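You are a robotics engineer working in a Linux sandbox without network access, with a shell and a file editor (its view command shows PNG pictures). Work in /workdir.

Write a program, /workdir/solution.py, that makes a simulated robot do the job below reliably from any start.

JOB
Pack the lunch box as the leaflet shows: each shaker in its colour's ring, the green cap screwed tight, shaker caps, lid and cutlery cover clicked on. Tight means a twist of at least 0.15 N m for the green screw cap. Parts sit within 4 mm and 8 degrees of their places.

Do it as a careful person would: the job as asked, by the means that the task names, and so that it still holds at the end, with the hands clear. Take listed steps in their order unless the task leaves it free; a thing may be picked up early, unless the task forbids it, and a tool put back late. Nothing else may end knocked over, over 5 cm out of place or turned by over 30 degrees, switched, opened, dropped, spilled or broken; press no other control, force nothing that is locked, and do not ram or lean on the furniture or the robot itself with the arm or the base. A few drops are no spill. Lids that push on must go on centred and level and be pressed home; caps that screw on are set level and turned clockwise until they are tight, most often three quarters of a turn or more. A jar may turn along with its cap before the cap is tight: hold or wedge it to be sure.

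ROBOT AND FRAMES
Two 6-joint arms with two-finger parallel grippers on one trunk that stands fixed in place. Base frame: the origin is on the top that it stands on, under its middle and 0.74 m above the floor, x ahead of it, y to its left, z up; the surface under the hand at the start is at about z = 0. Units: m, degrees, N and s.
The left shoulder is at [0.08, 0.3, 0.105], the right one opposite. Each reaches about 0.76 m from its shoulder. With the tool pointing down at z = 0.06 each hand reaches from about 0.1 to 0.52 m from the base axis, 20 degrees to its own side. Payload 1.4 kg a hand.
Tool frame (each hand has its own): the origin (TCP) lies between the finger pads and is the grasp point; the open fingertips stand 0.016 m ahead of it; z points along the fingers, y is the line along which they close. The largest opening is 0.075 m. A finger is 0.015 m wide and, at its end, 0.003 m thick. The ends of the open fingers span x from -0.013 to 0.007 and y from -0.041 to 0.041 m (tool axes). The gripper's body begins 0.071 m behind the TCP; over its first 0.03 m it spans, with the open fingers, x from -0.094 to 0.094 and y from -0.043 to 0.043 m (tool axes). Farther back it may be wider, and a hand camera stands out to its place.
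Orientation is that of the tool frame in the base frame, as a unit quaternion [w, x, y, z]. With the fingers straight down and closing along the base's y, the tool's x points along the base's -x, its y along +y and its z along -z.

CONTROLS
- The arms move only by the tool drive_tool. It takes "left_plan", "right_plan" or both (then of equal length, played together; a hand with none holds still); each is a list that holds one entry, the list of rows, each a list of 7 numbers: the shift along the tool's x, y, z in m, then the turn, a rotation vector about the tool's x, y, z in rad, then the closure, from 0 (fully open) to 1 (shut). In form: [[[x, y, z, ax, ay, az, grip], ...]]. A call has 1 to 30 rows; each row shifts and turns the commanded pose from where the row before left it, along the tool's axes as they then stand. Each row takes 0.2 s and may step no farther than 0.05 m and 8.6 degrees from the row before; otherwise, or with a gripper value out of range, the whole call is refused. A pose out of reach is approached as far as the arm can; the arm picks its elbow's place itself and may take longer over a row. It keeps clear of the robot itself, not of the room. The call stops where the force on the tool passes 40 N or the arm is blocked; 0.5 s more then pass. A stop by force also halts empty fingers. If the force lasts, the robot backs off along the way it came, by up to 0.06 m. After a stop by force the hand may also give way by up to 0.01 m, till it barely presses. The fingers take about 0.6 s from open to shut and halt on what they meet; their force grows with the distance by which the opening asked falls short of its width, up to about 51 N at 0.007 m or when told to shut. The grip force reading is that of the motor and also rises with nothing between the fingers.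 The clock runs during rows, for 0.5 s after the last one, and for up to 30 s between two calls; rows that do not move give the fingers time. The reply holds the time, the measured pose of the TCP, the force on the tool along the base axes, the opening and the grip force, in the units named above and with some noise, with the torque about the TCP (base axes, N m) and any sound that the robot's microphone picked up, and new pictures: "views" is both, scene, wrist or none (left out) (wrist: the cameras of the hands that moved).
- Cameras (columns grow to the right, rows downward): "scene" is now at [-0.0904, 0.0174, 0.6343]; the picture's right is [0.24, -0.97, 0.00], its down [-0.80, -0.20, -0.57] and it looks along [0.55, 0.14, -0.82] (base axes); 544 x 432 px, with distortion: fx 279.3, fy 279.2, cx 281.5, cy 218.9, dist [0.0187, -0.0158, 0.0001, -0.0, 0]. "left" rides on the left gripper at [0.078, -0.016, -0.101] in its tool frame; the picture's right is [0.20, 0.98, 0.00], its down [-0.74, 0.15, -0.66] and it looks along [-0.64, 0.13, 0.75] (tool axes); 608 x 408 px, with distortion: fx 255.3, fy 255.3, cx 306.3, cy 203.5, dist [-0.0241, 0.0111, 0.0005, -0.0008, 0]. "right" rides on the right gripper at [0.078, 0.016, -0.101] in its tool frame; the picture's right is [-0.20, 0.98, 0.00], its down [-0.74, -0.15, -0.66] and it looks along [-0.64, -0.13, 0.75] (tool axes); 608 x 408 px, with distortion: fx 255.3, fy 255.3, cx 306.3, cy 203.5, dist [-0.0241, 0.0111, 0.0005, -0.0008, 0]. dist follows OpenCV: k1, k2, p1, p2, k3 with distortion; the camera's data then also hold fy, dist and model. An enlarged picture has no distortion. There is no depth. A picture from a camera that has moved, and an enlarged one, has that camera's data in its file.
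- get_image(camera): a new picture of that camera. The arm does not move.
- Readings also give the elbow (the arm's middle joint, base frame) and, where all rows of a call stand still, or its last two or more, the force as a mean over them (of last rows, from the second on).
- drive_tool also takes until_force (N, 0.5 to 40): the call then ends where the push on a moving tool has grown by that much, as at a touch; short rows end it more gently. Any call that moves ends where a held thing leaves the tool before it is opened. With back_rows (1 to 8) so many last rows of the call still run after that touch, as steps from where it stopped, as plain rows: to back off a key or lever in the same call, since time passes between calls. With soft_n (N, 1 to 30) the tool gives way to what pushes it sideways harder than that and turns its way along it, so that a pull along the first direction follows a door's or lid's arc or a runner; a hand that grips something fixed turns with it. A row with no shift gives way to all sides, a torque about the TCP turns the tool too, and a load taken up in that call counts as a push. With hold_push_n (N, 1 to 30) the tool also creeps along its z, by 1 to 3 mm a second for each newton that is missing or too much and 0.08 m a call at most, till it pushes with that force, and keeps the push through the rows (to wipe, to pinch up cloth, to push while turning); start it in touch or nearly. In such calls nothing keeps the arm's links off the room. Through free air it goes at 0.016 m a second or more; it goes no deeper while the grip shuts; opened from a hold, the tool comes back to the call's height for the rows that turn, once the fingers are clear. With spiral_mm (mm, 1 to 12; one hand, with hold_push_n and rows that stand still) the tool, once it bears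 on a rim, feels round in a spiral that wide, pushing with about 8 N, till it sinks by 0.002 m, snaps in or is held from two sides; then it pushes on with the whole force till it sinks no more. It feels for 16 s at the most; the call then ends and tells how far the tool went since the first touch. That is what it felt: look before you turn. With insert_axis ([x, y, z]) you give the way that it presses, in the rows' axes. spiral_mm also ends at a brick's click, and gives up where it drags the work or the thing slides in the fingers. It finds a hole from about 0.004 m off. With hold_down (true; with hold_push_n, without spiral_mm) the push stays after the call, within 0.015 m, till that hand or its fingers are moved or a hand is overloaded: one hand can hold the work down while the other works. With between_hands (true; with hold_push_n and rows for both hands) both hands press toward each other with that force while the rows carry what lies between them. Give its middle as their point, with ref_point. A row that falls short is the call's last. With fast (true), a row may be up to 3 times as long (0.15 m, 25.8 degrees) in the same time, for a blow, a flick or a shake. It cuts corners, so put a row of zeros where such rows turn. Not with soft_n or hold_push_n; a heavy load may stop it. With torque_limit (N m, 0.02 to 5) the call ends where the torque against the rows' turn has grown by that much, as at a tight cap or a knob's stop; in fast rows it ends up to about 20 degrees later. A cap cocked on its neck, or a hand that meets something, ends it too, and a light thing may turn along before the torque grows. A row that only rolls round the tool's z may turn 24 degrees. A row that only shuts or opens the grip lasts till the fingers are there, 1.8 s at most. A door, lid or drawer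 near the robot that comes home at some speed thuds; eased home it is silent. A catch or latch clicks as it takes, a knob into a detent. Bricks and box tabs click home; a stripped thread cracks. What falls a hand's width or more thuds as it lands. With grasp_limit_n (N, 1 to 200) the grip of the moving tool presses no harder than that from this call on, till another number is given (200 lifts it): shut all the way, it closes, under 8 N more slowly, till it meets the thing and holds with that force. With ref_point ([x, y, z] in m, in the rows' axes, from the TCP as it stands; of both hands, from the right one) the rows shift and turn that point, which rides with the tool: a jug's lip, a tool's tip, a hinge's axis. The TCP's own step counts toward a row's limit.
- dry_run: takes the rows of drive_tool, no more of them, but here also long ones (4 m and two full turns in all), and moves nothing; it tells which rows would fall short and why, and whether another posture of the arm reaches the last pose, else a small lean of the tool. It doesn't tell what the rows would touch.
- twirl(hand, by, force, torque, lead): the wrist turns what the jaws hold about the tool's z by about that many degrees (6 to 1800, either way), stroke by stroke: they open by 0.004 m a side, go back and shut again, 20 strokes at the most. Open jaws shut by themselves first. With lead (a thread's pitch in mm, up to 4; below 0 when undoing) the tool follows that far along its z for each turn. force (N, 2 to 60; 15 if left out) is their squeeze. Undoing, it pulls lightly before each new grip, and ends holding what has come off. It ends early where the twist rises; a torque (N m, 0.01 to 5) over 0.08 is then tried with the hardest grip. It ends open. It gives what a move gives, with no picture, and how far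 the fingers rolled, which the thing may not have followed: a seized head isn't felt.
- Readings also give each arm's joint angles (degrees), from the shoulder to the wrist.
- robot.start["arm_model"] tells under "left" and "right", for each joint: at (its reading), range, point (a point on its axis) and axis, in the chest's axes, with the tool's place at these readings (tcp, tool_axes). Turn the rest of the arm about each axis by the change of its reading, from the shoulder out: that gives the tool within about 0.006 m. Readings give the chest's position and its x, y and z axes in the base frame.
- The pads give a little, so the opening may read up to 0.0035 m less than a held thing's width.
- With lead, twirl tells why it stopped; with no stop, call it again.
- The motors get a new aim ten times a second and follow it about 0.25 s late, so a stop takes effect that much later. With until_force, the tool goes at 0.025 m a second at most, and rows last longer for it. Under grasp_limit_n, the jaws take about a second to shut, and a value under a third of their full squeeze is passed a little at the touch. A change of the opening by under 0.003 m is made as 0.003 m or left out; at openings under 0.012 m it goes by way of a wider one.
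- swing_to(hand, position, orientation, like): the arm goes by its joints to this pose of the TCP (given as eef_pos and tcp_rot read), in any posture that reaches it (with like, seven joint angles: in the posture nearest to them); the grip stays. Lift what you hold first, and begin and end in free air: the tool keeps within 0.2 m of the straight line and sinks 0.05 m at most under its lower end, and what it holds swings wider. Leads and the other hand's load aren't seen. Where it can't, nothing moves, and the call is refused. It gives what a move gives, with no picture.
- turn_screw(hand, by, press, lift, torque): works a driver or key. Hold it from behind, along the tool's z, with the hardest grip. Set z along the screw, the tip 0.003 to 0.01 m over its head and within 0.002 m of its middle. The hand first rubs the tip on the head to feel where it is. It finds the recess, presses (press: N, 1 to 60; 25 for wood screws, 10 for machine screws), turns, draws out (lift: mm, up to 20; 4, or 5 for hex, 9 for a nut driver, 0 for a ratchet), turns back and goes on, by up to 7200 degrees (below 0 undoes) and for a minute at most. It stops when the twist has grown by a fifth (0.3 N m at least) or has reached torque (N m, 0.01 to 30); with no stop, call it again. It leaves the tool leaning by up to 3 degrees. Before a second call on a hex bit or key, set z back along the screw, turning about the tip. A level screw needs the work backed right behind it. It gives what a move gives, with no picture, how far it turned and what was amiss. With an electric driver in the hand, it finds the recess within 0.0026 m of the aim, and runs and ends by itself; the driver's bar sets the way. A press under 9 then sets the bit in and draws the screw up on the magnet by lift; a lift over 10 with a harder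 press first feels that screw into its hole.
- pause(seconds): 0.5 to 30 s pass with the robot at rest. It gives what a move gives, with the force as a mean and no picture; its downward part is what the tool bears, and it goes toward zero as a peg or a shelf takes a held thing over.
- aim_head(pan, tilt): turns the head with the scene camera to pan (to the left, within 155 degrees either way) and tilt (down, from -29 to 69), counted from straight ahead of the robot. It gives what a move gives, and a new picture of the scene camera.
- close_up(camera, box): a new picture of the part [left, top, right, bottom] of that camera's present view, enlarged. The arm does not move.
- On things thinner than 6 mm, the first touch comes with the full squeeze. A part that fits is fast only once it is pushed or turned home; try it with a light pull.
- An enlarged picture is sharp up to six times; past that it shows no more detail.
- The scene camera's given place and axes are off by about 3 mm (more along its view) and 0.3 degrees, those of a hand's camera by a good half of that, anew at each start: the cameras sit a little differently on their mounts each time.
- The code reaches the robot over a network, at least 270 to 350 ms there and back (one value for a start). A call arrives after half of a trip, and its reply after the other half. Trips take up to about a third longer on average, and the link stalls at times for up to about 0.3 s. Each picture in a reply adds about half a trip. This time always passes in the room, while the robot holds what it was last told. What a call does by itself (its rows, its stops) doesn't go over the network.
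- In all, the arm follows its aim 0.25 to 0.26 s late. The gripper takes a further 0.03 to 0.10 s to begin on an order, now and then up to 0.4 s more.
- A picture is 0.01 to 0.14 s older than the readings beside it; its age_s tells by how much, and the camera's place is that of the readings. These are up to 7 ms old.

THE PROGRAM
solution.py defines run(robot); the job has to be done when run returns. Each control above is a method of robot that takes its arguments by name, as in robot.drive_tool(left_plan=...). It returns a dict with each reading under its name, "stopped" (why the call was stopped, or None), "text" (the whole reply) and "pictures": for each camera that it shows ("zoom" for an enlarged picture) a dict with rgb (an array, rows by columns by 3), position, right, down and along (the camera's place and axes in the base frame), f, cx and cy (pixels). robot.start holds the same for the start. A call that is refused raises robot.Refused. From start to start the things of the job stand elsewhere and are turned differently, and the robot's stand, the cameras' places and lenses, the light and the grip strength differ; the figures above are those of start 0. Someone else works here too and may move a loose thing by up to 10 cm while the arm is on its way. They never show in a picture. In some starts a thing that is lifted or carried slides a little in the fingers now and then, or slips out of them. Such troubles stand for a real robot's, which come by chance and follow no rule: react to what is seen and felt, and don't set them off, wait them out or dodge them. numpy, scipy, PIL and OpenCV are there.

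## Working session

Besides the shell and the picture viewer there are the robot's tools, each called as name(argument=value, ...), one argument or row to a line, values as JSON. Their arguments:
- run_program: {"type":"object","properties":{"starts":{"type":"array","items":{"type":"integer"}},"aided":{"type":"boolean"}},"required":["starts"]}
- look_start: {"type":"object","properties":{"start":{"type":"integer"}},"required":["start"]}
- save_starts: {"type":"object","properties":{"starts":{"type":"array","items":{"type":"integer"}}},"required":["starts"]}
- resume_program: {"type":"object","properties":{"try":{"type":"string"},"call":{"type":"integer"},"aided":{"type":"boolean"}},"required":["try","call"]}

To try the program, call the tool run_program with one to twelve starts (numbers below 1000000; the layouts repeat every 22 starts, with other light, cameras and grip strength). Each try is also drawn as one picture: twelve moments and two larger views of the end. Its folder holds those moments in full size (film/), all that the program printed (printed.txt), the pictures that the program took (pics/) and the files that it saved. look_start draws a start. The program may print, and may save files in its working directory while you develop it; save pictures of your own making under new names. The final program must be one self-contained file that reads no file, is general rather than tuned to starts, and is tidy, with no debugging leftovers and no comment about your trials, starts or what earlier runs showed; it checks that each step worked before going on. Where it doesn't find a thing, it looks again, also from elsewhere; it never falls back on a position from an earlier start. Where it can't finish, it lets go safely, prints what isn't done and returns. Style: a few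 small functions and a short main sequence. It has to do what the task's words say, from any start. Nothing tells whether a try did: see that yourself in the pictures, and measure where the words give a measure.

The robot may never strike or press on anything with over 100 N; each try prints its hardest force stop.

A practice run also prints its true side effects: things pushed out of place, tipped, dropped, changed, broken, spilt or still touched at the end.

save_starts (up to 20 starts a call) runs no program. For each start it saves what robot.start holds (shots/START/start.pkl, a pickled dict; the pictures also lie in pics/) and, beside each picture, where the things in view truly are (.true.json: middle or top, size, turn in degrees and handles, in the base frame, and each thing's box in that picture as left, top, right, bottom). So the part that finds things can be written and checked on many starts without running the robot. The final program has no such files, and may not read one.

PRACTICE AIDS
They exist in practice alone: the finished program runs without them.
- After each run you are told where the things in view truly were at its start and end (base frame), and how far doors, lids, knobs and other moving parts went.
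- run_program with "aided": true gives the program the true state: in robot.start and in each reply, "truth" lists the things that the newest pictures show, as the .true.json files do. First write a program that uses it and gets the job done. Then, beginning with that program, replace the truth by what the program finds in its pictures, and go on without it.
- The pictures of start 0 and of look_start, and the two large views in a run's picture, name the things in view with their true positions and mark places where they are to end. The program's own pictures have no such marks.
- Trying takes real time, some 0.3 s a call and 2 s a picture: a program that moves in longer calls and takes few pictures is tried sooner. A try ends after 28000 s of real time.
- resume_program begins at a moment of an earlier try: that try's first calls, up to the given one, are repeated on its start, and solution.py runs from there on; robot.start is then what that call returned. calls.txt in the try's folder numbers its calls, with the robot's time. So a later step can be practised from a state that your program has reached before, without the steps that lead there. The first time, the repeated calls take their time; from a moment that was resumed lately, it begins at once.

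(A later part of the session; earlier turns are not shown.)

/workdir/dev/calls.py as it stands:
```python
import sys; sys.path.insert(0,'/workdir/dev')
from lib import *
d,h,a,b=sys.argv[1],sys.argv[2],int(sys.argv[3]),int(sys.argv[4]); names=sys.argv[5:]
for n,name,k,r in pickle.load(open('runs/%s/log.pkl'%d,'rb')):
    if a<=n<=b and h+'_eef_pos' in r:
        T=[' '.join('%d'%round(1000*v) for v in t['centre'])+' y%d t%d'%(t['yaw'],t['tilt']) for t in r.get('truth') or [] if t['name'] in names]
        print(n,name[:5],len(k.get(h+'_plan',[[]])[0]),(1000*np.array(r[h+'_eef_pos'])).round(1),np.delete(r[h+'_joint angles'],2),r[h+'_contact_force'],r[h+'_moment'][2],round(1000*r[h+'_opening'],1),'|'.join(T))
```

```bash
cd /workdir; sed -n '/--- black cap/,$p' runs/019_start7/log.txt | cut -c1-170 | sed 's/  */ /g' | awk '!/ turn / || NR%3==0' | head -150
```

```text
--- black cap # 147
plan black cap 0.7 ('left', 0) None 0.0 0.5
 locate black cap 0.99 77 [ 1.2 2.1 0.1 -0. -0. 0. ]
 grasp black cap [-0.1 -4.2 -0.9 0.6 -0.2 -0.2] opening 22.700000000000003 23.6
 in hand black cap 0.89 272 [ 0.9 0.3 -5.3 1.1 0.3 0.2]
 locate box 0.83 658 [ 0.4 0.2 -0.2 -0.1 -0.1 -0.3]
 base pepper shaker 0.69 99 [-0.5 0.3 0.1 -0. -0. 0. ]
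 at [-0.6 -0.7 7. 0.1 0.3 -0.1]
 down [0.1 0.2 1.1 0.4 0.3 0.1]
 press 10 [-1. 0. -1.4 0.4 0.5 -0.1]
#169 heard: snap
 press 16 [-0.6 -0.5 -3.1 0.3 0.4 -0.1]
 press 22 [-0.4 -0.7 -4.4 0.3 0.5 -0.1]
 press 28 [ -1.9 -1.3 -12.5 -0.4 1.3 -0.2]
 press 33 [ -2.9 -2.3 -17. -0.9 1.9 -0. ]
 locate box 0.84 647 [-0.1 -0. -0.1 -0. -0.1 0.2]
 base pepper shaker 0.79 28 [ 0.2 -0.4 0. 0. 0. 0. ]
 verify black cap 0.65 71 [ 0.2 0.2 0.1 -0. -0.1 -0. ]
 TRUE [ 242. -109.8 0. -111. ] tilt 0 top 12 stale
== checkpoint black cap call 177 t 421.9 cpu 37
--- white cap # 177
plan white cap 8.9 ('right', -12) [180. -60. 0.] 0.6 0.2
 locate white cap 0.95 73 [ 0.1 -0.5 -0. 0. -0. 0. ]
 grasp white cap [-0. -0.4 1.4 0.2 0.2 0.1] opening 22.4 23.6
 in hand white cap 0.99 221 [ 0.2 0.8 -1.9 -0.9 0.4 -0.2]
plan white cap 0.2 ('left', 0) None 0.0 0.2
 locate white cap 0.85 78 [ 0. -0.7 0.1 -0. 0. 0. ]
 grasp white cap [-0.3 -2.7 -0.2 0.2 -0.3 0. ] opening 22.700000000000003 23.6
 in hand white cap 0.78 237 [ 3.6 -0.2 -4.6 0.8 -0.1 -0. ]
 locate box 0.82 548 [-0.7 -0.2 0. 0.1 0.1 -0. ]
 base salt shaker 0.73 90 [-0.5 0.1 0.1 0. -0. 0. ]
 at [-0.3 -0.7 5.6 0. 0.1 0.3]
 down [ 0.2 -0.2 1.6 0.3 0.2 -0.1]
 press 10 [ 0.2 -0.7 0.8 0.2 0.5 0.3]
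 press 16 [ 0. -1.1 -2.2 -0. 0.7 0.3]
#218 heard: snap
 press 22 [ 0.1 -1.4 -9.2 -0.2 1. 0.1]
 press 28 [ -0.9 -3.2 -11.1 -0.6 1.1 0.1]
 press 33 [ -2. -3.5 -14.9 -1. 1.7 0.1]
 locate box 0.77 519 [ 0.2 0.1 -0. -0.1 -0. 0.1]
 base salt shaker 0.86 25 [ 0.3 -0.3 0. 0. 0. 0. ]
 verify white cap 0.96 72 [-0.1 -0.1 1.3 -0. -0. -0. ]
 TRUE [66.4 35.2 40. 58. ] tilt 0 top 52
== checkpoint white cap call 225 t 522.3 cpu 42
--- green cap # 225
plan green cap 0.6 ('left', 0) None 0.1 0.6
 locate green cap 0.66 172 [-0.1 -0.1 0.3 -0. -0. -0. ]
 grasp green cap [ 0.9 0.3 1.1 -0.6 0.3 0. ] opening 42.0 43
 in hand green cap 0.87 307 [ 0.3 -0.1 -2.3 1.4 -0.2 0.1]
 locate box 0.83 516 [-0. -0.2 0.1 -0.1 0.1 -0. ]
 base pot 0.91 188 [ 0.3 0.6 0.1 -0. 0. -0. ]
 at [-0.5 -0.2 6.7 0.1 0.5 0. ]
 down [-0.9 -0.5 4.8 0.4 0.6 0. ]
 turn 0 -6 0.08 [ 0.1 -1. -10.9 -1.2 0.8 -5.9] [0.0, -0.2, 0.04] [-0.4, 2.3, 8.4]
 turn 0 -24 0.54 [ 0.5 -1.8 -11.7 -1.6 -0.3 -23.5] [0.04, 0.05, 0.06] [1.9, -0.7, 13.5]
 turn 1 18 0.55 [ 1.4 -1.6 -1.9 -1. -0.3 18.5] [0.0, 0.08, 0.08] [0.5, -0.1, 17.7]
 turn 1 0 0.65 [ 1.2 -1.5 -2.1 -0.9 -0.1 0.6] [-0.02, 0.06, 0.07] [0.1, -1.1, 18.9]
 turn 1 -18 0.33 [ 0.7 -1.7 -2.3 -0.9 0.2 -17.7] [-0.04, 0.03, 0.05] [-0.5, -0.8, 18.0]
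 turn 2 24 0.56 [ 1. -1.6 -2.3 -0.9 0. 24.6] [-0.06, 0.07, 0.05] [0.0, -1.1, 18.5]
 turn 2 6 0.49 [ 0.9 -1.3 -2.7 -0.9 0.1 6.5] [-0.02, 0.07, 0.05] [2.0, -1.9, 17.6]
 turn 2 -12 0.39 [ 0.4 -1.4 -3. -0.8 0.2 -11.6] [-0.05, 0.05, 0.04] [1.5, -0.1, 18.9]
 turn 2 -30 0.37 [ 0.2 -1.3 -3.1 -0.6 0.5 -29.6] [0.03, 0.1, 0.07] [1.2, -1.1, 18.0]
 turn 3 12 0.43 [ 1.3 -2. -1.4 -1. -0.3 12.4] [-0.03, 0.04, 0.04] [0.6, 0.8, 18.3]
 turn 3 -6 0.4 [ 1.1 -2. -2. -1. -0.2 -5.6] [0.04, 0.14, 0.05] [0.1, -0.1, 18.2]
 turn 3 -24 0.23 [ 0.7 -2.3 -1.8 -0.8 0.2 -23.8] [0.06, 0.17, 0.08] [1.2, -0.7, 18.2]
 turn 4 18 0.39 [ 0.5 -1.7 -1.8 -0.7 0.1 18.4] [0.0, 0.06, 0.08] [0.8, -0.6, 18.1]
 turn 4 0 0.33 [ 0.3 -1.6 -1.9 -0.8 0.2 0.3] [-0.02, 0.01, 0.05] [0.3, -1.9, 19.1]
 turn 4 -18 0.17 [ -0. -1.4 -2.3 -0.7 0.5 -17.8] [0.03, 0.02, 0.06] [1.3, -1.5, 18.4]
 turn 5 24 0.56 [ 1.5 -1.3 -1.9 -1.1 0. 24.6] [-0.04, 0.02, 0.03] [0.0, -0.4, 17.6]
 turn 5 6 0.33 [ 1.6 -1.6 -2. -1. -0. 6.3] [-0.07, 0.06, 0.04] [1.3, -0.7, 18.1]
 turn 5 -12 0.22 [ 1.3 -1.6 -2.4 -1. 0.1 -11.8] [0.02, 0.07, 0.04] [0.5, -1.5, 18.8]
 turn 5 -30 0.21 [ 0.9 -1.8 -2.5 -0.9 0.4 -29.8] [0.07, 0.08, 0.06] [0.7, -1.7, 18.7]
 turn 6 12 0.34 [ 0.6 -1.5 -1.8 -0.7 0.4 12.4] [-0.11, 0.08, 0.04] [1.3, 0.2, 18.3]
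 turn 6 -6 0.08 [ 0.3 -1.2 -2.2 -0.8 0.6 -5.9] [-0.07, 0.03, 0.05] [0.6, -0.1, 18.3]
 turn 6 -24 0.39 [ 0.1 -0.8 -2.4 -0.8 0.8 -23.6] [-0.11, 0.04, 0.06] [0.0, -0.2, 18.4]
 turn 7 18 -0.02 [ 1.1 -1.7 -2.2 -1. 0.2 18. ] [0.0, 0.06, 0.06] [1.4, -1.0, 17.8]
 turn 7 0 0.17 [ 1. -1.5 -2.1 -1.1 0.5 0.2] [-0.05, -0.03, 0.08] [-0.4, -1.6, 17.2]
 turn 7 -18 -0.08 [ 0.5 -1.7 -2.4 -0.9 0.5 -18.1] [0.02, 0.01, 0.04] [0.4, -1.5, 18.5]
 turn 8 24 -0.01 [ 2. -1.6 -1.9 -0.8 0.4 24. ] [-0.05, 0.08, 0.06] [1.7, -1.3, 17.9]
 turn 8 6 0.09 [ 1.2 -1.8 -2.2 -1. 0.4 6.1] [-0.05, 0.01, 0.03] [0.6, -1.1, 18.2]
 turn 8 -12 -0.02 [ 1. -1.7 -2.4 -0.9 0.5 -12. ] [0.02, 0.0, 0.05] [0.5, -1.5, 17.9]
 turn 8 -30 0.12 [ 0.5 -1.8 -2.6 -1.1 0.7 -29.9] [0.0, -0.03, 0.05] [1.6, 0.2, 18.0]
 turn 9 12 0.02 [ 1.1 -1.1 -3.3 -0.7 0.3 12. ] [0.02, 0.09, 0.07] [1.5, -1.4, 18.7]
 turn 9 -6 -0.08 [ 1.3 -1.2 -3.3 -1.1 0.7 -6.1] [-0.09, -0.06, 0.06] [1.4, -0.7, 17.1]
 turn 9 -24 -0.18 [ 0.9 -1. -3.5 -1. 0.8 -24.2] [-0.05, -0.1, 0.05] [0.6, -0.8, 17.9]
 locate box 0.89 585 [-0.1 -0.1 -0.1 0. -0.2 -0.3]
 base pot 0.96 26 [-0.2 0. 0. -0. -0. -0. ]
 verify green cap 0.93 204 [-1.8 -0.3 4.1 0.2 -0.6 -0. ]
 TRUE [29.4 35.5 38. 14. ] tilt 0 top 53
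== checkpoint green cap call 391 t 819.9 cpu 45
--- lid # 391
plan lid 0.1 ('left', 0) None 0.0 0.1
 locate lid 0.9 886 [ 1.6 0.8 -0.2 0.3 -0. 0.2]
 grasp lid [ 0.1 -1.2 2.3 -0.3 -0.2 0.4] opening 55.599999999999994 55.5
 side view (np.float64(1.650633364585481), (40, 0, -70)) (np.float64(inf), (0, 0, 0))
 in hand lid 0.8 289 [ 0.4 0.2 -0.2 -0.1 0.3 -0.1]
 locate box 0.9 225 [ 0.2 -0.3 0. 0.1 0. 0.1]
 at [-0.5 0.8 0.3 -0.8 0.7 -0.3]
 down [ 0.2 1. -1.7 -0.2 0.4 -0.1]
 press 10 [ 0.4 0.6 -2.8 -0.2 0.4 -0.1]
 press 16 [ 0.1 0.4 -3.2 -0.4 0.4 0. ]
#414 heard: snap
 press 22 [-1.7 -1.3 -5.4 -0.6 0.7 0. ]
 press 28 [-1.8 -1.9 -8.5 -1.1 1.1 -0.1]
 press 33 [-1.9 -1.9 -8.9 -1.1 1. -0.1]
 locate lid 0.83 921 [ 0.2 -0. -2.3 0.4 0. -0. ]
 verify lid 0.84 310 [ 0.1 -0. 0.3 0.4 0.2 0.2]
 TRUE [ 0. 0. 34. 180.] tilt 0 top 73
== checkpoint lid call 421 t 876.8 cpu 46
--- spoon # 421
plan spoon 9.2 ('left', 0) None 0.3 8.9
 locate spoon 0.84 175 [-0.5 0.2 -0.1 -0. 0. 0.3]
 grasp spoon [ 0.1 0.1 1.8 -0.1 0.4 -0.1] opening 9.5 9
 in hand spoon 0.97 169 [ 0.3 -0.5 -5.8 0.8 3.3 -0.3]
 locate lid 0.89 644 [ 0.1 0.2 -0.3 -0. -0.1 -0.1]
 at [-1.7 -1.4 7.2 -0.2 0.6 0.1]
 down [-1.5 -1.3 6.8 0.1 0.5 0.2]
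 in hand spoon 0.95 170 [ 0.1 0.2 -1.1 0.5 3.4 -0.3]
 locate lid 0.88 689 [ 0.2 0. -0.2 0. -0. 0. ]
 at [ 0.3 -0.9 8. -0.1 0.2 0.1]
 down [ 0.1 -0.5 7.6 0.1 0.2 0.2]
 in hand spoon 0.96 170 [-0. -0.2 0.2 0.4 3.4 -0.2]
 locate lid 0.87 686 [-0.1 -0.1 -0. 0.1 0. -0.1]
 at [-0.5 -0.9 8.7 -0. 0.3 -0. ]
 down [-0.4 -1. 7.3 0.1 0.4 0.2]
 in hand spoon 0.95 183 [ 0.1 -0.4 0.8 0.4 2.7 0.3]
 locate lid 0.85 679 [-0. 0.1 0.1 0. -0. 0. ]
 at [-0. -1.2 8.3 0. 0.3 0.1]
 down [ 0.3 -0.8 6.6 0.3 0. 0.2]
 in hand spoon 0.96 184 [-0.5 0.8 0.7 -0.1 1.3 -0.2]
 locate lid 0.86 613 [ 0.1 0.4 0.1 0. -0. -0. ]
 at [-0.7 -1.1 7. -0.1 0.3 0. ]
 down [-0.5 -0.4 5.7 0.1 0.3 0.1]
 in hand spoon 0.97 186 [ 0.1 -0.1 -0.8 0.3 1. 0.1]
 locate lid 0.86 622 [-0.1 0.1 -0.1 0. -0. -0. ]
 at [0.7 0.1 8.5 0.4 0.2 0. ]
 down [0.7 0.2 6.8 0.7 0.1 0.2]
TROUBLE the spoon does not go into its place
TROUBLE no hand can get at the spoon
 TRUE [ 2.8 14.1 59. -2. ] tilt 0 top 67
== checkpoint spoon call 491 t 1007.9 cpu 48
--- fork # 491
plan fork 9.2 ('left', 0) None 0.3 8.9
 locate fork 0.92 222 [ 0.7 0.5 -0.3 -0. 0. 0.3]
 grasp fork [ 0.2 -0.6 1.8 -0.3 0.3 -0.1] opening 9.1 9
 in hand fork 0.97 145 [ 0.4 -0.4 -7. 0.9 4.4 -0.6]
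 locate lid 0.89 628 [-0.2 -0.1 -0.3 0. 0.2 0.1]
 at [-0.5 -0.1 8.8 -0.1 0.1 -0.1]
 down [-0.7 -0.2 7.5 0.2 0.1 -0. ]
 in hand fork 0.97 144 [ 0.3 -0.2 -0.3 0.4 4. -0.1]
```

```bash
cd /workdir; python3 dev/calls.py 019_start7 left 236 392 'green screw cap' 'dressing pot' | awk 'NR<30 || NR%8==0' | cut -c1-190 | sed 's/  */ /g'
```

```text
237 drive 6 [336.4 107. 84.9] [ 40.9 21.3 88.5 71. 90.5 -50.3] [1.7, -0.4, 0.9] -0.04 41.6 335 103 26 y-114 t0|335 102 74 y140 t1
238 drive 9 [336.4 107.6 62.2] [ 41.1 22.1 92.6 66.3 91. -50.2] [0.0, 0.2, 0.1] -0.02 41.6 335 103 26 y-114 t0|335 103 51 y140 t1
239 drive 5 [336.4 107.8 61.1] [ 41.2 22.2 92.9 66. 91.3 -50.1] [-0.3, -1.3, 7.8] -0.05 41.6 335 103 26 y-114 t0|335 103 50 y140 t0
240 drive 4 [336.5 107.9 60.9] [ 41.2 22.2 92.9 65.9 91.3 -50.1] [1.1, -2.3, 8.3] -0.05 41.6 335 103 26 y-114 t0|335 103 50 y140 t0
241 drive 2 [336. 108. 60.3] [ 41.3 22. 93.3 65.5 91.4 -50.1] [0.0, -2.3, 13.9] 0.03 41.6 335 103 26 y-114 t0|335 103 50 y139 t0
242 drive 2 [335.6 107.3 44.1] [ 41.3 23.5 95.1 63. 91.2 -50. ] [1.7, -0.3, 18.0] -0.01 41.3 335 103 26 y-114 t0|335 103 50 y134 t0
243 drive 4 [335.9 106.7 44.6] [ 41.4 23.3 95.1 63.7 90.3 -55.8] [-0.4, 2.3, 8.4] 0.04 40.9 336 103 26 y-115 t0|336 103 50 y128 t1
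244 drive 4 [335.9 106.6 43.7] [ 41.4 22.5 96.4 63.2 89.5 -61.3] [1.7, -1.3, 14.4] 0.08 40.9 335 103 26 y-115 t0|335 103 50 y123 t0
245 drive 4 [336. 106.4 43.4] [ 41.6 21.8 97.2 63.2 89.3 -67.2] [1.8, 0.5, 14.1] 0.03 40.6 335 103 26 y-116 t0|335 103 50 y117 t0
246 drive 4 [336.1 106.4 43.4] [ 41.8 20.4 99.2 62.1 89.2 -72.9] [1.9, -0.7, 13.5] 0.06 40.6 335 103 26 y-117 t0|335 103 50 y111 t0
247 drive 4 [336.2 106.3 43.3] [ 42. 19.8 100. 62.2 89.1 -78.5] [3.2, 0.2, 13.3] 0.12 40.6 335 103 26 y-117 t0|335 103 50 y105 t0
248 drive 2 [337.2 107. 44.2] [ 41.9 19.6 100. 62.1 89.4 -78.7] [0.2, 1.5, 1.5] 0.05 40.6 335 103 26 y-118 t0|335 103 50 y105 t0
249 drive 2 [337.1 107. 44.3] [ 41.9 19.6 100. 62.1 89.4 -78.6] [-0.3, 0.4, -0.3] -0.02 49.7 335 103 26 y-117 t0|335 103 50 y105 t0
250 drive 15 [334.3 107.8 55.4] [ 38.4 25.9 89. 67.2 90.5 -24.3] [-2.2, 2.2, 0.1] -0.02 49.7 335 103 26 y-117 t0|335 103 50 y105 t0
251 drive 2 [334.6 107.8 56. ] [ 38.3 26.3 88.3 67.6 90.7 -23. ] [-1.9, 0.5, 0.0] 0.0 41.3 335 102 26 y-119 t1|335 102 50 y104 t1
252 drive 2 [334.7 106.5 54. ] [ 38.3 26.6 88.4 67.3 90.4 -22.9] [-0.9, 0.3, 18.4] -0.02 41.3 335 102 26 y-119 t0|335 102 50 y104 t1
253 drive 4 [333.7 105.6 53.7] [ 38.9 25.4 89.9 66.2 90. -27.9] [0.9, -1.9, 18.1] 0.07 41.3 335 103 26 y-119 t0|335 103 50 y99 t0
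254 drive 4 [334.1 105.7 53.7] [ 39.4 25. 90.5 66.1 89.9 -33.4] [0.5, -0.1, 17.7] 0.08 41.3 335 103 26 y-120 t0|335 103 50 y93 t0
255 drive 4 [334.5 105.8 53.8] [ 39.9 24.4 91.4 65.7 89.9 -38.9] [2.0, -1.4, 18.1] 0.04 41.3 335 103 26 y-120 t0|335 103 50 y87 t0
256 drive 4 [334.8 106. 53.7] [ 40.4 23.6 92.5 65.3 89.9 -44.3] [1.3, -1.8, 17.9] 0.05 41.3 335 103 26 y-121 t0|335 103 49 y81 t0
257 drive 4 [335.1 106. 53.4] [ 40.9 23. 93.3 65.1 89.9 -49.8] [0.1, -1.1, 18.9] 0.07 41.3 335 103 26 y-122 t0|335 103 49 y75 t0
258 drive 4 [335.4 106.2 53.3] [ 41.3 22.1 94.6 64.6 89.9 -55.7] [1.4, -1.8, 18.1] 0.02 41.3 335 103 26 y-122 t0|335 103 49 y69 t0
259 drive 4 [335.5 106.3 53.2] [ 41.6 21.3 95.7 64.3 89.9 -61.2] [1.0, -0.9, 19.7] 0.06 41.3 335 103 26 y-123 t0|335 103 49 y63 t0
260 drive 4 [335.9 106.3 53. ] [ 41.9 20.6 96.8 64. 89.9 -67. ] [-0.5, -0.8, 18.0] 0.05 41.3 335 103 26 y-123 t0|335 103 49 y57 t0
261 drive 4 [336.3 106.1 52.9] [ 42.2 19.5 98.3 63.5 89.9 -72.9] [1.9, -0.6, 17.9] 0.07 41.3 335 103 26 y-124 t0|335 103 49 y50 t0
262 drive 4 [336.5 106.1 52.8] [ 42.3 18.6 99.4 63.2 89.9 -78.7] [1.1, -1.2, 18.4] 0.02 41.3 335 103 26 y-125 t0|335 103 49 y44 t0
263 drive 2 [337.5 107.1 54.4] [ 42.2 18.4 99.4 63.3 90.2 -79. ] [-0.7, 1.4, -0.1] -0.03 41.3 335 103 26 y-125 t0|335 103 49 y44 t0
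264 drive 2 [337.6 107. 54.5] [ 42.3 18.4 99.4 63.3 90.2 -79. ] [-0.6, 0.5, -0.2] -0.03 50.0 335 103 26 y-125 t0|335 103 49 y44 t0
265 drive 15 [333.4 108.3 55.2] [ 38.4 26. 88.9 67.4 90.6 -24.1] [-2.7, 1.5, -0.9] -0.02 50.0 335 103 26 y-125 t0|335 103 49 y44 t0
268 drive 4 [333.8 106. 53.4] [ 39. 25.7 89.7 66.4 90.2 -27.8] [0.0, -1.1, 18.5] 0.05 41.3 335 103 26 y-126 t0|335 103 49 y38 t0
276 drive 4 [336.6 106.4 52.2] [ 42.2 19.6 98.3 63.4 90.1 -72.8] [0.7, -1.1, 17.8] 0.03 40.9 335 103 26 y-131 t0|335 103 49 y-10 t0
284 drive 4 [333.8 105.9 54.3] [ 39.4 25. 90.4 66.3 89.9 -33.4] [1.4, -0.9, 19.5] 0.05 41.3 335 103 26 y-132 t0|335 103 49 y-27 t0
292 drive 4 [335.9 105.9 53.1] [ 42.3 18.7 99.3 63.3 89.8 -78.6] [1.9, -0.2, 19.3] 0.05 41.3 335 103 26 y-137 t0|335 103 48 y-75 t0
300 drive 4 [334.5 106.4 53.8] [ 40.1 24.5 91.2 66. 90.4 -38.8] [0.0, 0.2, 18.4] 0.04 41.3 335 103 26 y-139 t0|335 103 48 y-93 t0
308 drive 2 [337.9 107.1 54.2] [ 42.5 18.4 99.5 63.1 90.8 -78.8] [-1.3, 1.3, 0.2] -0.05 41.3 335 103 26 y-143 t0|335 103 48 y-135 t0
316 drive 4 [334.8 105.6 53.6] [ 40.5 23.8 92.2 65.5 89.9 -44.5] [1.3, -0.7, 18.1] 0.04 41.3 335 103 26 y-146 t0|335 103 48 y-159 t0
324 drive 2 [337.1 106.3 54.3] [ 42.5 18.5 99.3 63.3 90.4 -78.9] [-0.9, 1.9, -0.1] 0.01 50.0 335 103 26 y-150 t0|335 103 48 y164 t0
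332 drive 4 [335.3 106.8 53.4] [ 41.1 22.9 93.5 65. 90.5 -50.2] [0.8, -1.3, 18.5] 0.04 41.3 335 103 26 y-153 t0|335 103 47 y135 t0
340 drive 15 [333.3 107.6 56.2] [ 38.7 26.2 88.5 67.8 91. -24.1] [-2.5, 1.7, -0.8] -0.03 50.0 336 103 26 y-156 t0|336 103 47 y105 t0
348 drive 4 [335.4 106.4 53.2] [ 41.4 22.5 94.2 65. 90.2 -55.8] [1.2, -0.6, 18.7] 0.11 41.3 335 103 26 y-159 t0|335 103 47 y69 t0
356 drive 2 [334.4 107.8 55.9] [ 38.5 26.7 87.9 68.2 91. -23.1] [-2.4, 2.3, -0.1] -0.03 41.3 335 103 26 y-162 t1|334 103 47 y44 t1
364 drive 4 [335.6 106. 53. ] [ 41.8 21.6 95.5 64.5 90.2 -61.4] [0.5, -1.5, 17.9] 0.05 41.3 335 103 26 y-166 t0|335 103 46 y3 t0
372 drive 2 [335.1 106.3 52.4] [ 38.5 27.2 87.9 67.7 90.8 -23.1] [0.4, 0.1, 19.3] -0.01 41.3 335 103 26 y-170 t0|335 103 46 y-17 t1
380 drive 4 [336.3 105.8 51.8] [ 42.2 21. 96.5 64.2 90.3 -67. ] [1.4, -0.8, 17.2] 0.06 41.3 336 103 26 y-174 t0|336 103 46 y-64 t0
388 drive 2 [331.7 108.3 57.1] [ 38.9 26.7 87.8 68.9 91.5 -23.1] [-1.6, 3.2, -1.2] 0.03 48.3 335 103 26 y-177 t0|335 103 46 y-77 t0
```

```bash
cd /workdir; for s in 0 1 18; do echo == $s; sed -n '/--- black cap/,/--- lid/p' runs/019_start$s/log.txt | cut -c1-130 | sed 's/  */ /g' | grep -v ' turn [1-9]' | grep -v 'locate box' ; done
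```

```text
== 0
--- black cap # 151
plan black cap 2.8 ('right', 24) None 0.0 0.8
 locate black cap 0.9 75 [-1.3 -0.7 -0.2 -0. 0. -0. ]
 grasp black cap [ 0.2 0.8 0.1 0.1 -0.2 0.2] opening 21.8 23.6
 in hand black cap 0.79 246 [-1.7 0.3 2.8 -0.4 0.4 0.2]
 base pepper shaker 0.85 84 [ 0.2 0.2 0.1 -0. 0. 0. ]
 at [-0.6 1. 4.1 0.1 0.2 0. ]
 down [-0.2 1.1 1.6 -0.3 -0.3 0. ]
 press 10 [-0.3 1.2 0.9 -0.4 -0.3 -0.2]
 press 16 [-1.2 1.5 -2.3 -0.4 0.1 -0.2]
 press 22 [-3.1 2.8 -4.7 -0.2 0.5 -0.3]
#173 heard: snap
 press 28 [-5.8 3.9 -8.6 0.1 1.3 -0.4]
 press 33 [ -8.1 4.1 -20.6 0.6 2.6 -0.4]
 base pepper shaker 0.0 0 [ 0. 0. 0. -0. -0. -0.]
 verify black cap 0.69 72 [-0.1 0.6 0.7 -0.1 -0.1 0. ]
 TRUE [ 95.5 34.9 40. 164. ] tilt 0 top 52
== checkpoint black cap call 179 t 444.4 cpu 38
--- white cap # 179
plan white cap 0.3 ('left', 0) None 0.0 0.3
 locate white cap 0.89 76 [ 1.5 -1.4 0.1 -0. 0. 0. ]
 grasp white cap [-0.3 -0.1 0.2 -0.4 -0. 0. ] opening 22.4 23.6
 in hand white cap 0.92 220 [ 1.7 -0.3 -3. -0.6 -5.1 -0. ]
 base salt shaker 0.86 102 [-0.4 -0.2 0.1 -0. -0. 0. ]
 at [-0.5 -0.3 6.2 0.1 0.3 0.1]
 down [-1.3 0.7 2.3 0.5 0.7 0. ]
 press 10 [-1.3 0.6 1.9 0.5 0.9 0. ]
#200 heard: snap
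 press 16 [-1.1 -0.3 -3.4 0.4 0.8 0. ]
 press 22 [-0.4 -0.2 -8.3 -0.1 0.9 -0. ]
 press 28 [ 2.4 -1.1 -28.7 -1.4 0.3 0.1]
 press 33 [ 2.6 -1.4 -28.8 -1.5 0.2 0.1]
 base salt shaker 0.99 25 [ 0.2 -0.4 0. 0. 0. 0. ]
 verify white cap 0.98 82 [-0.2 -0.1 1.2 0. -0.2 0. ]
 TRUE [ 67.2 35.5 40. -76. ] tilt 0 top 52
== checkpoint white cap call 208 t 504.7 cpu 40
--- green cap # 208
plan green cap 0.5 ('left', 0) None 0.0 0.5
 search green cap 0.6 192 [-1.5 1.3 0. -0. 0. 0. ]
 locate green cap 0.6 192 [-1.6 1.5 0.5 -0. -0. -0. ]
 grasp green cap [-0.1 -0.5 2.1 -0.2 -0.2 0.1] opening 41.7 43
 in hand green cap 0.9 308 [ 1.2 -1.3 -1.1 0.9 -0.3 -0. ]
 base pot 0.96 149 [ 0.3 0.3 0.1 -0. 0. -0. ]
 at [-0.4 -0.5 6.1 -0.1 0.5 -0.2]
 down [-1.3 -0.4 3.6 0.3 1. 0.2]
 turn 0 -6 0.48 [-1.2 -0.9 -6. -0.4 1. -5.5] [-0.01, -0.11, 0.02] [0.7, -0.7, 14.8]
 turn 0 -12 0.58 [ -1. -0.4 -6.1 -0.3 1. -11.4] [0.03, -0.02, 0.05] [0.9, -0.2, 15.8]
 turn 0 -18 0.47 [ -1. 0. -6.2 -0.5 1. -17.5] [-0.04, -0.13, 0.03] [-0.3, -0.3, 16.1]
 turn 0 -24 0.86 [ -1.5 0.1 -6.3 -0.3 1.1 -23.1] [-0.06, -0.04, 0.08] [1.3, 0.9, 15.3]
 turn 0 -30 0.86 [ -2.2 0.4 -6.2 -0.3 1.3 -29.1] [-0.09, -0.11, 0.01] [0.5, 0.1, 14.7]
 base pot 1.0 21 [ 0.1 -0. -0. 0. 0. -0. ]
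 verify green cap 0.94 192 [-0.8 -0.2 3.9 0.1 -0.6 0. ]
 TRUE [29.4 35.4 38. 18. ] tilt 0 top 53
== checkpoint green cap call 375 t 789.8 cpu 43
--- lid # 375
== 1
--- black cap # 148
plan black cap 0.5 ('left', 0) None 0.0 0.5
 locate black cap 1.0 78 [ 1.2 -0.7 0.1 -0. -0. 0. ]
 grasp black cap [-0.7 -1.4 2.5 -0.3 0.2 -0.1] opening 22.599999999999998 23.6
 in hand black cap 0.97 222 [ 2.1 0.4 -2.5 0.5 -0.6 -0.1]
 base pepper shaker 0.81 97 [-0.5 0.3 0.1 -0. -0. 0. ]
 at [0.4 0. 5.4 0. 0.2 0.2]
 down [0.2 0.5 1.3 0.4 0.4 0. ]
 press 10 [-1.5 -0. -1.3 0.4 0.8 0. ]
 press 16 [-1.5 -0. -2.1 0.3 0.8 0.2]
#168 heard: snap
 press 22 [ -1.8 -0.5 -10.2 -0.1 1.2 0.2]
 press 28 [ -3.8 -1.4 -12.8 -0.7 1.4 0.2]
 press 33 [ -5.5 -3.2 -17.6 -1.3 2. 0.1]
 base pepper shaker 0.44 25 [ 0.1 -0.1 -0. -0. -0. 0. ]
 verify black cap 0.46 78 [-4.4 0.3 -1.8 0.1 0. 0. ]
 TRUE [ 86.9 34.5 38. -164. ] tilt 14 top 56
== checkpoint black cap call 175 t 426.5 cpu 42
--- white cap # 175
plan white cap 5.7 ('right', 35) None 0.9 0.3
 locate white cap 0.7 88 [-5.9 0.6 -0.4 -0. 0. -0. ]
 grasp white cap [2.6 0.3 2.6 0.2 0.5 0.2] opening 0.0 23.6
TROUBLE the fingers missed the white cap
plan white cap 5.7 ('right', 35) None 0.6 0.3
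 search white cap 0.17 87 [14. 8.6 0.5 -0. -0. -0. ]
 locate white cap 0.83 79 [14.5 8.8 0.2 -0. 0. -0. ]
 locate white cap 0.76 87 [ 1.2 1. -0.3 -0. 0. 0. ]
 grasp white cap [-0.2 1.1 1.3 0.3 -0.3 0.1] opening 0.0 23.6
TROUBLE the fingers missed the white cap
 TRUE [366.8 235.1 0. -65. ] tilt 0 top 12
== checkpoint white cap call 198 t 477.5 cpu 43
--- green cap # 198
plan green cap 8.7 ('right', 0) [160. 20. 0.] 0.0 0.7
 locate green cap 0.73 191 [ 1.2 2. 0.5 0. -0. 0. ]
 grasp green cap [ 0. 0.6 1.1 0.3 -0. 0. ] opening 42.0 43
 in hand green cap 0.86 307 [ 1.9 -0.5 -2.4 -0.7 0.3 -0.3]
plan green cap 0.7 ('left', 0) None 0.0 0.7
 search green cap 0.56 190 [ 0.6 -1.5 0. -0. 0. -0. ]
 locate green cap 0.61 190 [ 0.7 -1.3 0.5 -0. 0. -0. ]
 grasp green cap [ 0.5 0.4 1.4 -0.2 0. -0.2] opening 42.0 43
 in hand green cap 0.91 311 [ 1.4 0.1 -2.6 0.3 -0.6 0.2]
 base pot 0.9 160 [ 0.3 0. 0.1 0. 0. -0. ]
 at [-0.5 0.2 6.8 0.1 0.5 0.2]
 down [-1.5 0.1 5. 0.6 1.2 -0. ]
 turn 0 -6 0.57 [ -1. -1.6 -13.8 -1.1 1.2 -5.4] [0.1, -0.11, 0.05] [3.8, 0.0, 10.0]
 turn 0 -12 0.57 [ -0.7 -1.2 -13.9 -0.9 0.9 -11.4] [0.09, -0.1, 0.06] [2.7, -0.1, 10.0]
 turn 0 -18 0.49 [ -0.8 -1.9 -14. -0.9 0.8 -17.5] [0.12, -0.07, 0.01] [3.4, -0.6, 9.4]
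 turn 0 -24 0.94 [ -0.5 -2.1 -14.2 -1. 0.7 -23.1] [0.05, -0.13, 0.09] [2.8, 1.3, 9.0]
 turn 0 -30 0.7 [ -0.6 -2.3 -14. -1.1 0.8 -29.3] [-0.01, -0.19, 0.05] [2.5, 1.5, 9.2]
 base pot 0.67 21 [-0.1 -0.3 -0. 0. -0. -0. ]
 verify green cap 0.89 204 [-2.9 -1.2 5.9 0.3 -1. 0. ]
 TRUE [ 29. 36.5 38. -13. ] tilt 0 top 53
== checkpoint green cap call 383 t 821.4 cpu 50
--- lid # 383
== 18
--- black cap # 146
plan black cap 0.5 ('left', 0) None 0.0 0.5
 locate black cap 0.97 70 [ 1.3 1. 0. -0. -0. 0. ]
 grasp black cap [-0. -0.5 0.6 -0.4 -0. -0.2] opening 22.8 23.6
 in hand black cap 0.98 228 [ 1.3 0.8 -2.1 1.1 -0.3 0. ]
 base pepper shaker 0.74 94 [-0.8 0. 0.2 -0. -0. 0. ]
 at [-0.2 -0.5 7.5 0.2 0.1 0.2]
 down [ 0.2 -0.4 1.4 0.7 0.6 -0. ]
 press 10 [-0.4 -0.5 0.6 0.6 0.6 -0. ]
 press 16 [-0.7 -1.3 -3.8 0.2 1.1 -0.2]
 press 22 [-1.9 -2.6 -7.4 -0.2 1.4 -0.2]
#166 heard: snap
 press 28 [ -1.8 -3.2 -10.3 -0.5 1.5 -0.1]
 press 33 [ -4. -3.7 -18. -1.2 2.4 -0.2]
 base pepper shaker 0.8 25 [ 0.2 -0.2 0. 0. 0. 0. ]
 verify black cap 0.81 70 [-0.4 0.2 0.4 0.2 -0.1 0. ]
 TRUE [94.8 36.3 40. 45. ] tilt 0 top 52
== checkpoint black cap call 172 t 430.7 cpu 42
--- white cap # 172
plan white cap 2.8 ('right', 24) None 0.0 0.3
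 locate white cap 0.93 84 [-3.4 0.2 -0.3 -0. 0. -0. ]
 grasp white cap [-2.2 0.7 0.7 0.5 -0.6 0.2] opening 0.0 23.6
TROUBLE the fingers missed the white cap
plan white cap 2.8 ('right', 24) None 0.0 0.3
 locate white cap 0.82 80 [ 5.1 2.2 -0.2 -0. 0. -0. ]
 grasp white cap [-1.2 0.3 0.1 0.2 -0.2 0.2] opening 0.0 23.6
TROUBLE the fingers missed the white cap
 TRUE [432.5 193.2 0. 73. ] tilt 0 top 12
== checkpoint white cap call 191 t 474.1 cpu 44
--- green cap # 191
plan green cap 4.1 ('right', 24) None 0.0 0.6
 locate green cap 0.9 180 [-1.5 0.6 0. 0. 0. 0. ]
 grasp green cap [ 0.3 1.1 0.1 -0.3 0.2 0.4] opening 42.1 43
 in hand green cap 0.96 296 [ 1.5 0.7 1. -0.8 -0.2 -0. ]
 base pot 0.86 227 [ 0.5 0.5 0.1 -0. 0. -0. ]
 at [-0.5 1.4 7.7 -0.2 -0. -0. ]
 down [-0.5 1.4 3.5 -0.3 -0.9 -0.2]
 turn 0 -6 0.83 [-3.7 1.5 -3.4 0.2 -0.1 -5.2] [0.08, -0.06, 0.09] [0.1, 2.7, 16.7]
 turn 0 -12 0.94 [ -3.8 2.4 -6.3 0.7 0.8 -11.1] [0.17, -0.05, 0.07] [-1.5, -2.8, 17.8]
 turn 0 -18 1.0 [ -3.6 2.3 -6.3 0.6 0.7 -17. ] [0.18, -0.05, 0.08] [-2.0, -3.8, 18.8]
 turn 0 -24 0.7 [ -3.5 2.5 -6.5 0.5 0.7 -23.3] [0.15, -0.03, 0.03] [-1.1, -3.4, 19.2]
 turn 0 -30 0.84 [ -3. 2.3 -6.2 0.3 0.7 -29.2] [0.18, -0.05, 0.08] [0.0, -1.3, 18.5]
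 search box 0.23 807 None
TROUBLE the box is not where it was
 TRUE None
== checkpoint green cap call 359 t 779.7 cpu 47
--- lid # 359
```

```bash
cd /workdir; for s in 0 1 7; do echo == $s; sed -n '/--- cover/,$p' runs/019_start$s/log.txt | cut -c1-330 | sed 's/  */ /g' ; done;  sed -n '/--- spoon/,/--- cover/p' runs/019_start0/log.txt | grep -E 'grasp|locate (spoon|fork)|plan'; ls runs/019_start0/pics | tail -4; ls runs/019_start18/pics | tail -4;  ls runs/019_start1/pics | tail -14
```

```text
== 0
--- cover # 510
plan cover 9.0 ('left', 45) None 9.0 0.1
 search cover 0.05 492 None
TROUBLE the cover is not where it was
 TRUE None
== checkpoint cover call 512 t 1046.0 cpu 48
== 1
--- cover # 553
plan cover 10.0 ('left', 45) None 9.1 0.0
 search cover 0.03 362 [-76.7 -22.2 -0. 0. 0. 0.4]
 locate cover 0.98 263 [-76.1 -22.1 -0.8 -0. -0.4 0.2]
 locate cover 0.97 359 [-12.5 -4.4 -0. 0.3 0.2 -1. ]
 grasp cover [ 0.7 0.4 0.4 -0. -0.1 0.1] opening 11.0 12
 in hand cover 0.92 242 [ 1.2 -0.2 -1.8 0.2 -0.4 0.1]
 locate lid 0.79 182 [ 6.2 -1.4 0.1 -0.2 -0.2 -0.3]
 at [ 0.9 -0.2 6.6 -0.2 0.1 0.4]
 down [0.2 0.9 2.7 0. 0.3 0.4]
 press 10 [-0.6 0.8 1.9 0. 0.5 0.5]
 press 16 [-0.9 0.9 0.9 -0.1 0.6 0.5]
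 press 22 [-0.8 -0.9 -2.5 -0.9 0.6 0.4]
 press 28 [-1.3 -1. -3.3 -1. 0.7 0.5]
 press 33 [-1.7 -1.2 -3.8 -1. 0.9 0.4]
 locate lid 0.85 184 [-5.1 0.7 0.7 0.1 -0.4 0.7]
 verify cover 0.89 281 [-0.5 -0.6 3.7 0.2 1.8 -0.4]
 TRUE None
== checkpoint cover call 588 t 1196.0 cpu 59
== 7
--- cover # 560
plan cover 2.6 ('left', 24) None 2.6 0.0
#561 left hand out of reach, approached as far as the arm can: row 13 (row 13: the arm can't take that pose from this posture; short by 0.033 m and 6.0 degrees)
TROUBLE the left arm was stopped: out of reach
plan cover 2.6 ('left', 24) None 2.6 0.0
 locate cover 0.98 480 [ 1.7 0.1 0.2 -0.4 -0.2 0.2]
 grasp cover [ 0.9 1.7 3.1 -0.1 -0.2 -0.3] opening 49.3 50
 in hand cover 0.76 304 [ 0.5 -0.2 0.5 0.1 -0.7 0.3]
 locate lid 0.79 437 [ 0.8 0.3 0.6 -0. 0.2 0.4]
 at [ 0. -0.7 5.6 0.1 0. 0. ]
 down [-0.4 -1.1 -0.5 0.2 -0.1 0. ]
 press 10 [-0.1 -1.5 -0.8 0.2 0. -0.1]
#586 heard: snap
 press 16 [-0.9 -2.2 -2.6 0.1 0.1 -0. ]
 press 22 [-2.1 -4.6 -7.2 -0.8 0.7 -0.1]
 press 28 [-2.6 -5.4 -7.7 -0.9 1. -0.2]
 press 33 [-3.5 -6.2 -8.3 -1.1 1.2 -0.3]
 locate lid 0.96 285 [-0.2 1. -0. -0.6 -0.2 0.3]
 verify cover 0.97 330 [-0.4 -2.1 -0.2 1.4 -0.1 -0.3]
 TRUE None
== checkpoint cover call 594 t 1198.2 cpu 53
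plan spoon 9.9 ('left', 12) None 0.7 9.1
  locate spoon 0.84 174 [-1.9  1.   0.  -0.  -0.  -0.2]
  grasp spoon [ 0.4  0.   3.4 -0.  -0.2  0. ] opening 8.7 9
plan spoon 9.9 ('left', 12) None 0.7 9.1
  locate spoon 0.7 146 [-4.2  2.2  0.1  0.   0.   0.1]
  grasp spoon [-0.4 -0.8  1.8  0.2 -0.2 -0. ] opening 9.2 9
plan fork 9.4 ('left', 0) None 0.3 9.1
  locate fork 0.72 221 [-2.  -0.  -0.1  0.   0.   0.2]
  grasp fork [-0.4 -0.2  1.4 -0.3 -0.4 -0. ] opening 0.0 9
plan fork 9.4 ('left', 0) None 0.3 9.1
  locate fork 0.66 217 [ 1.  -8.4 -0.   0.   0.   0. ]
  grasp fork [ 0.3 -0.9  2.4 -0.2 -0.3 -0. ] opening 9.0 9
549_left.json
549_left.png
561_left.json
561_left.png
237_zoom.json
237_zoom.png
402_right.json
402_right.png
595_left.json
595_left.png
596_zoom.json
596_zoom.png
605_left.json
605_left.png
607_left.json
607_left.png
621_left.json
621_left.png
622_left.json
622_left.png
639_left.json
639_left.png
```

```bash
cd /workdir; ls runs/019_start1/fits | tail -8;  ls runs/019_start0/fits | tail -14; python3 dev/mont.py 3 0.75 runs/019_start0/pics/561_left.png runs/019_start18/pics/402_right.png runs/019_start1/pics/605_left.png runs/019_start1/pics/607_left.png runs/019_start1/pics/621_left.png runs/019_start1/pics/639_left.png
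```

```text
546_7_lid.jpg
555_8_cover.jpg
555_9_cover.jpg
557_0_cover.jpg
571_1_cover.jpg
571_2_lid.jpg
588_3_lid.jpg
588_4_cover.jpg
443_6_spoon.jpg
443_7_lid.jpg
453_8_spoon.jpg
453_9_lid.jpg
462_0_spoon.jpg
462_1_lid.jpg
472_2_spoon.jpg
472_3_lid.jpg
481_4_spoon.jpg
481_5_lid.jpg
490_6_fork.jpg
501_7_fork.jpg
501_8_fork.jpg
512_9_cover.jpg
```

View /workdir/tmp/a.png

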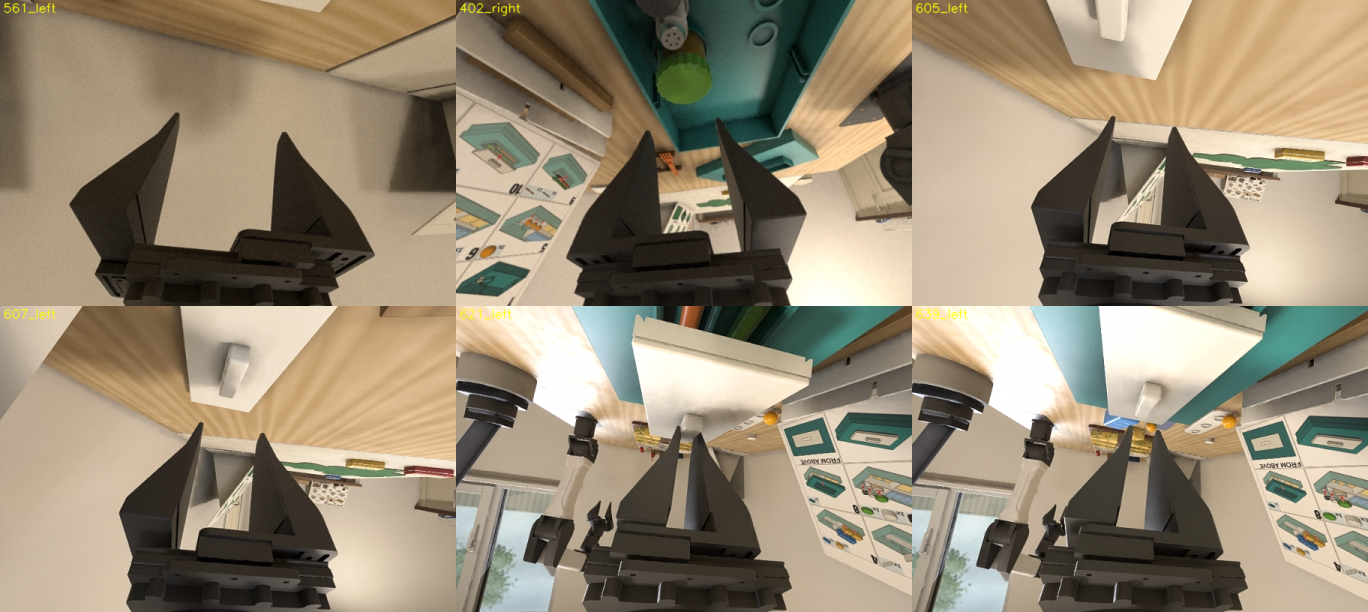

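```bash
cd /workdir; ls runs/019_start18/fits | tail -3; python3 dev/calls.py 019_start18 right 350 360 'lunch box' | cut -c1-170;  python3 dev/mont.py 3 0.5 runs/019_start18/fits/359* runs/019_start0/fits/490_6_fork.jpg runs/019_start0/fits/443_6_spoon.jpg runs/019_start7/fits/50*fork.jpg  runs/019_start1/fits/571_2_lid.jpg
```

```text
202_8_box.jpg
202_9_pot.jpg
359_0_box.jpg
350 drive 3 [320.5 161.6  64.1] [ 62.4  55.1  37.8  67.5 103.8  32. ] [-0.9, -3.0, 18.9] 0.28 40.9 294 193 21 y-92 t0
351 drive 4 [323.9 163.4  69.1] [ 62.2  55.   37.   67.5 104.1  32.8] [1.8, 3.1, 3.5] -0.07 40.9 294 193 21 y-92 t0
352 drive 2 [324.4 163.4  69.2] [ 62.2  55.1  36.9  67.6 104.2  32.8] [-0.3, 0.5, 0.2] 0.03 49.8 294 193 21 y-92 t0
353 drive 15 [328.  159.6  69.4] [ 58.4  52.7  41.3  63.9  79.4 -24.3] [-3.2, -4.3, -1.9] -0.08 49.8 294 193 21 y-92 t0
354 drive 2 [329.  158.2  69.3] [ 58.1  52.8  41.2  64.2  78.8 -25.6] [-3.7, -5.5, 0.6] -0.05 40.9 294 193 21 y-92 t0
355 drive 2 [329.2 158.1  69.8] [ 58.1  52.7  41.3  64.2  78.8 -25.6] [-0.7, 0.4, 0.0] -0.06 40.9 294 193 21 y-92 t0
356 drive 2 [329.  158.3  69.7] [ 58.1  52.7  41.3  64.2  78.8 -25.6] [0.2, 0.4, -0.3] 0.02 47.9 294 193 21 y-92 t0
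357 drive 4 [330.4 159.9 103.1] [ 58.1  60.8  17.9  79.1  78.7 -25.6] [-0.9, -1.2, 0.2] 0.01 47.9 294 193 21 y-92 t0
358 drive 6 [332.2 160.7 107.7] [ 57.9  60.3  17.8  78.7  78.5 -25.7] [0.7, -0.2, -0.3] 0.03 47.9 294 193 21 y-92 t0
```

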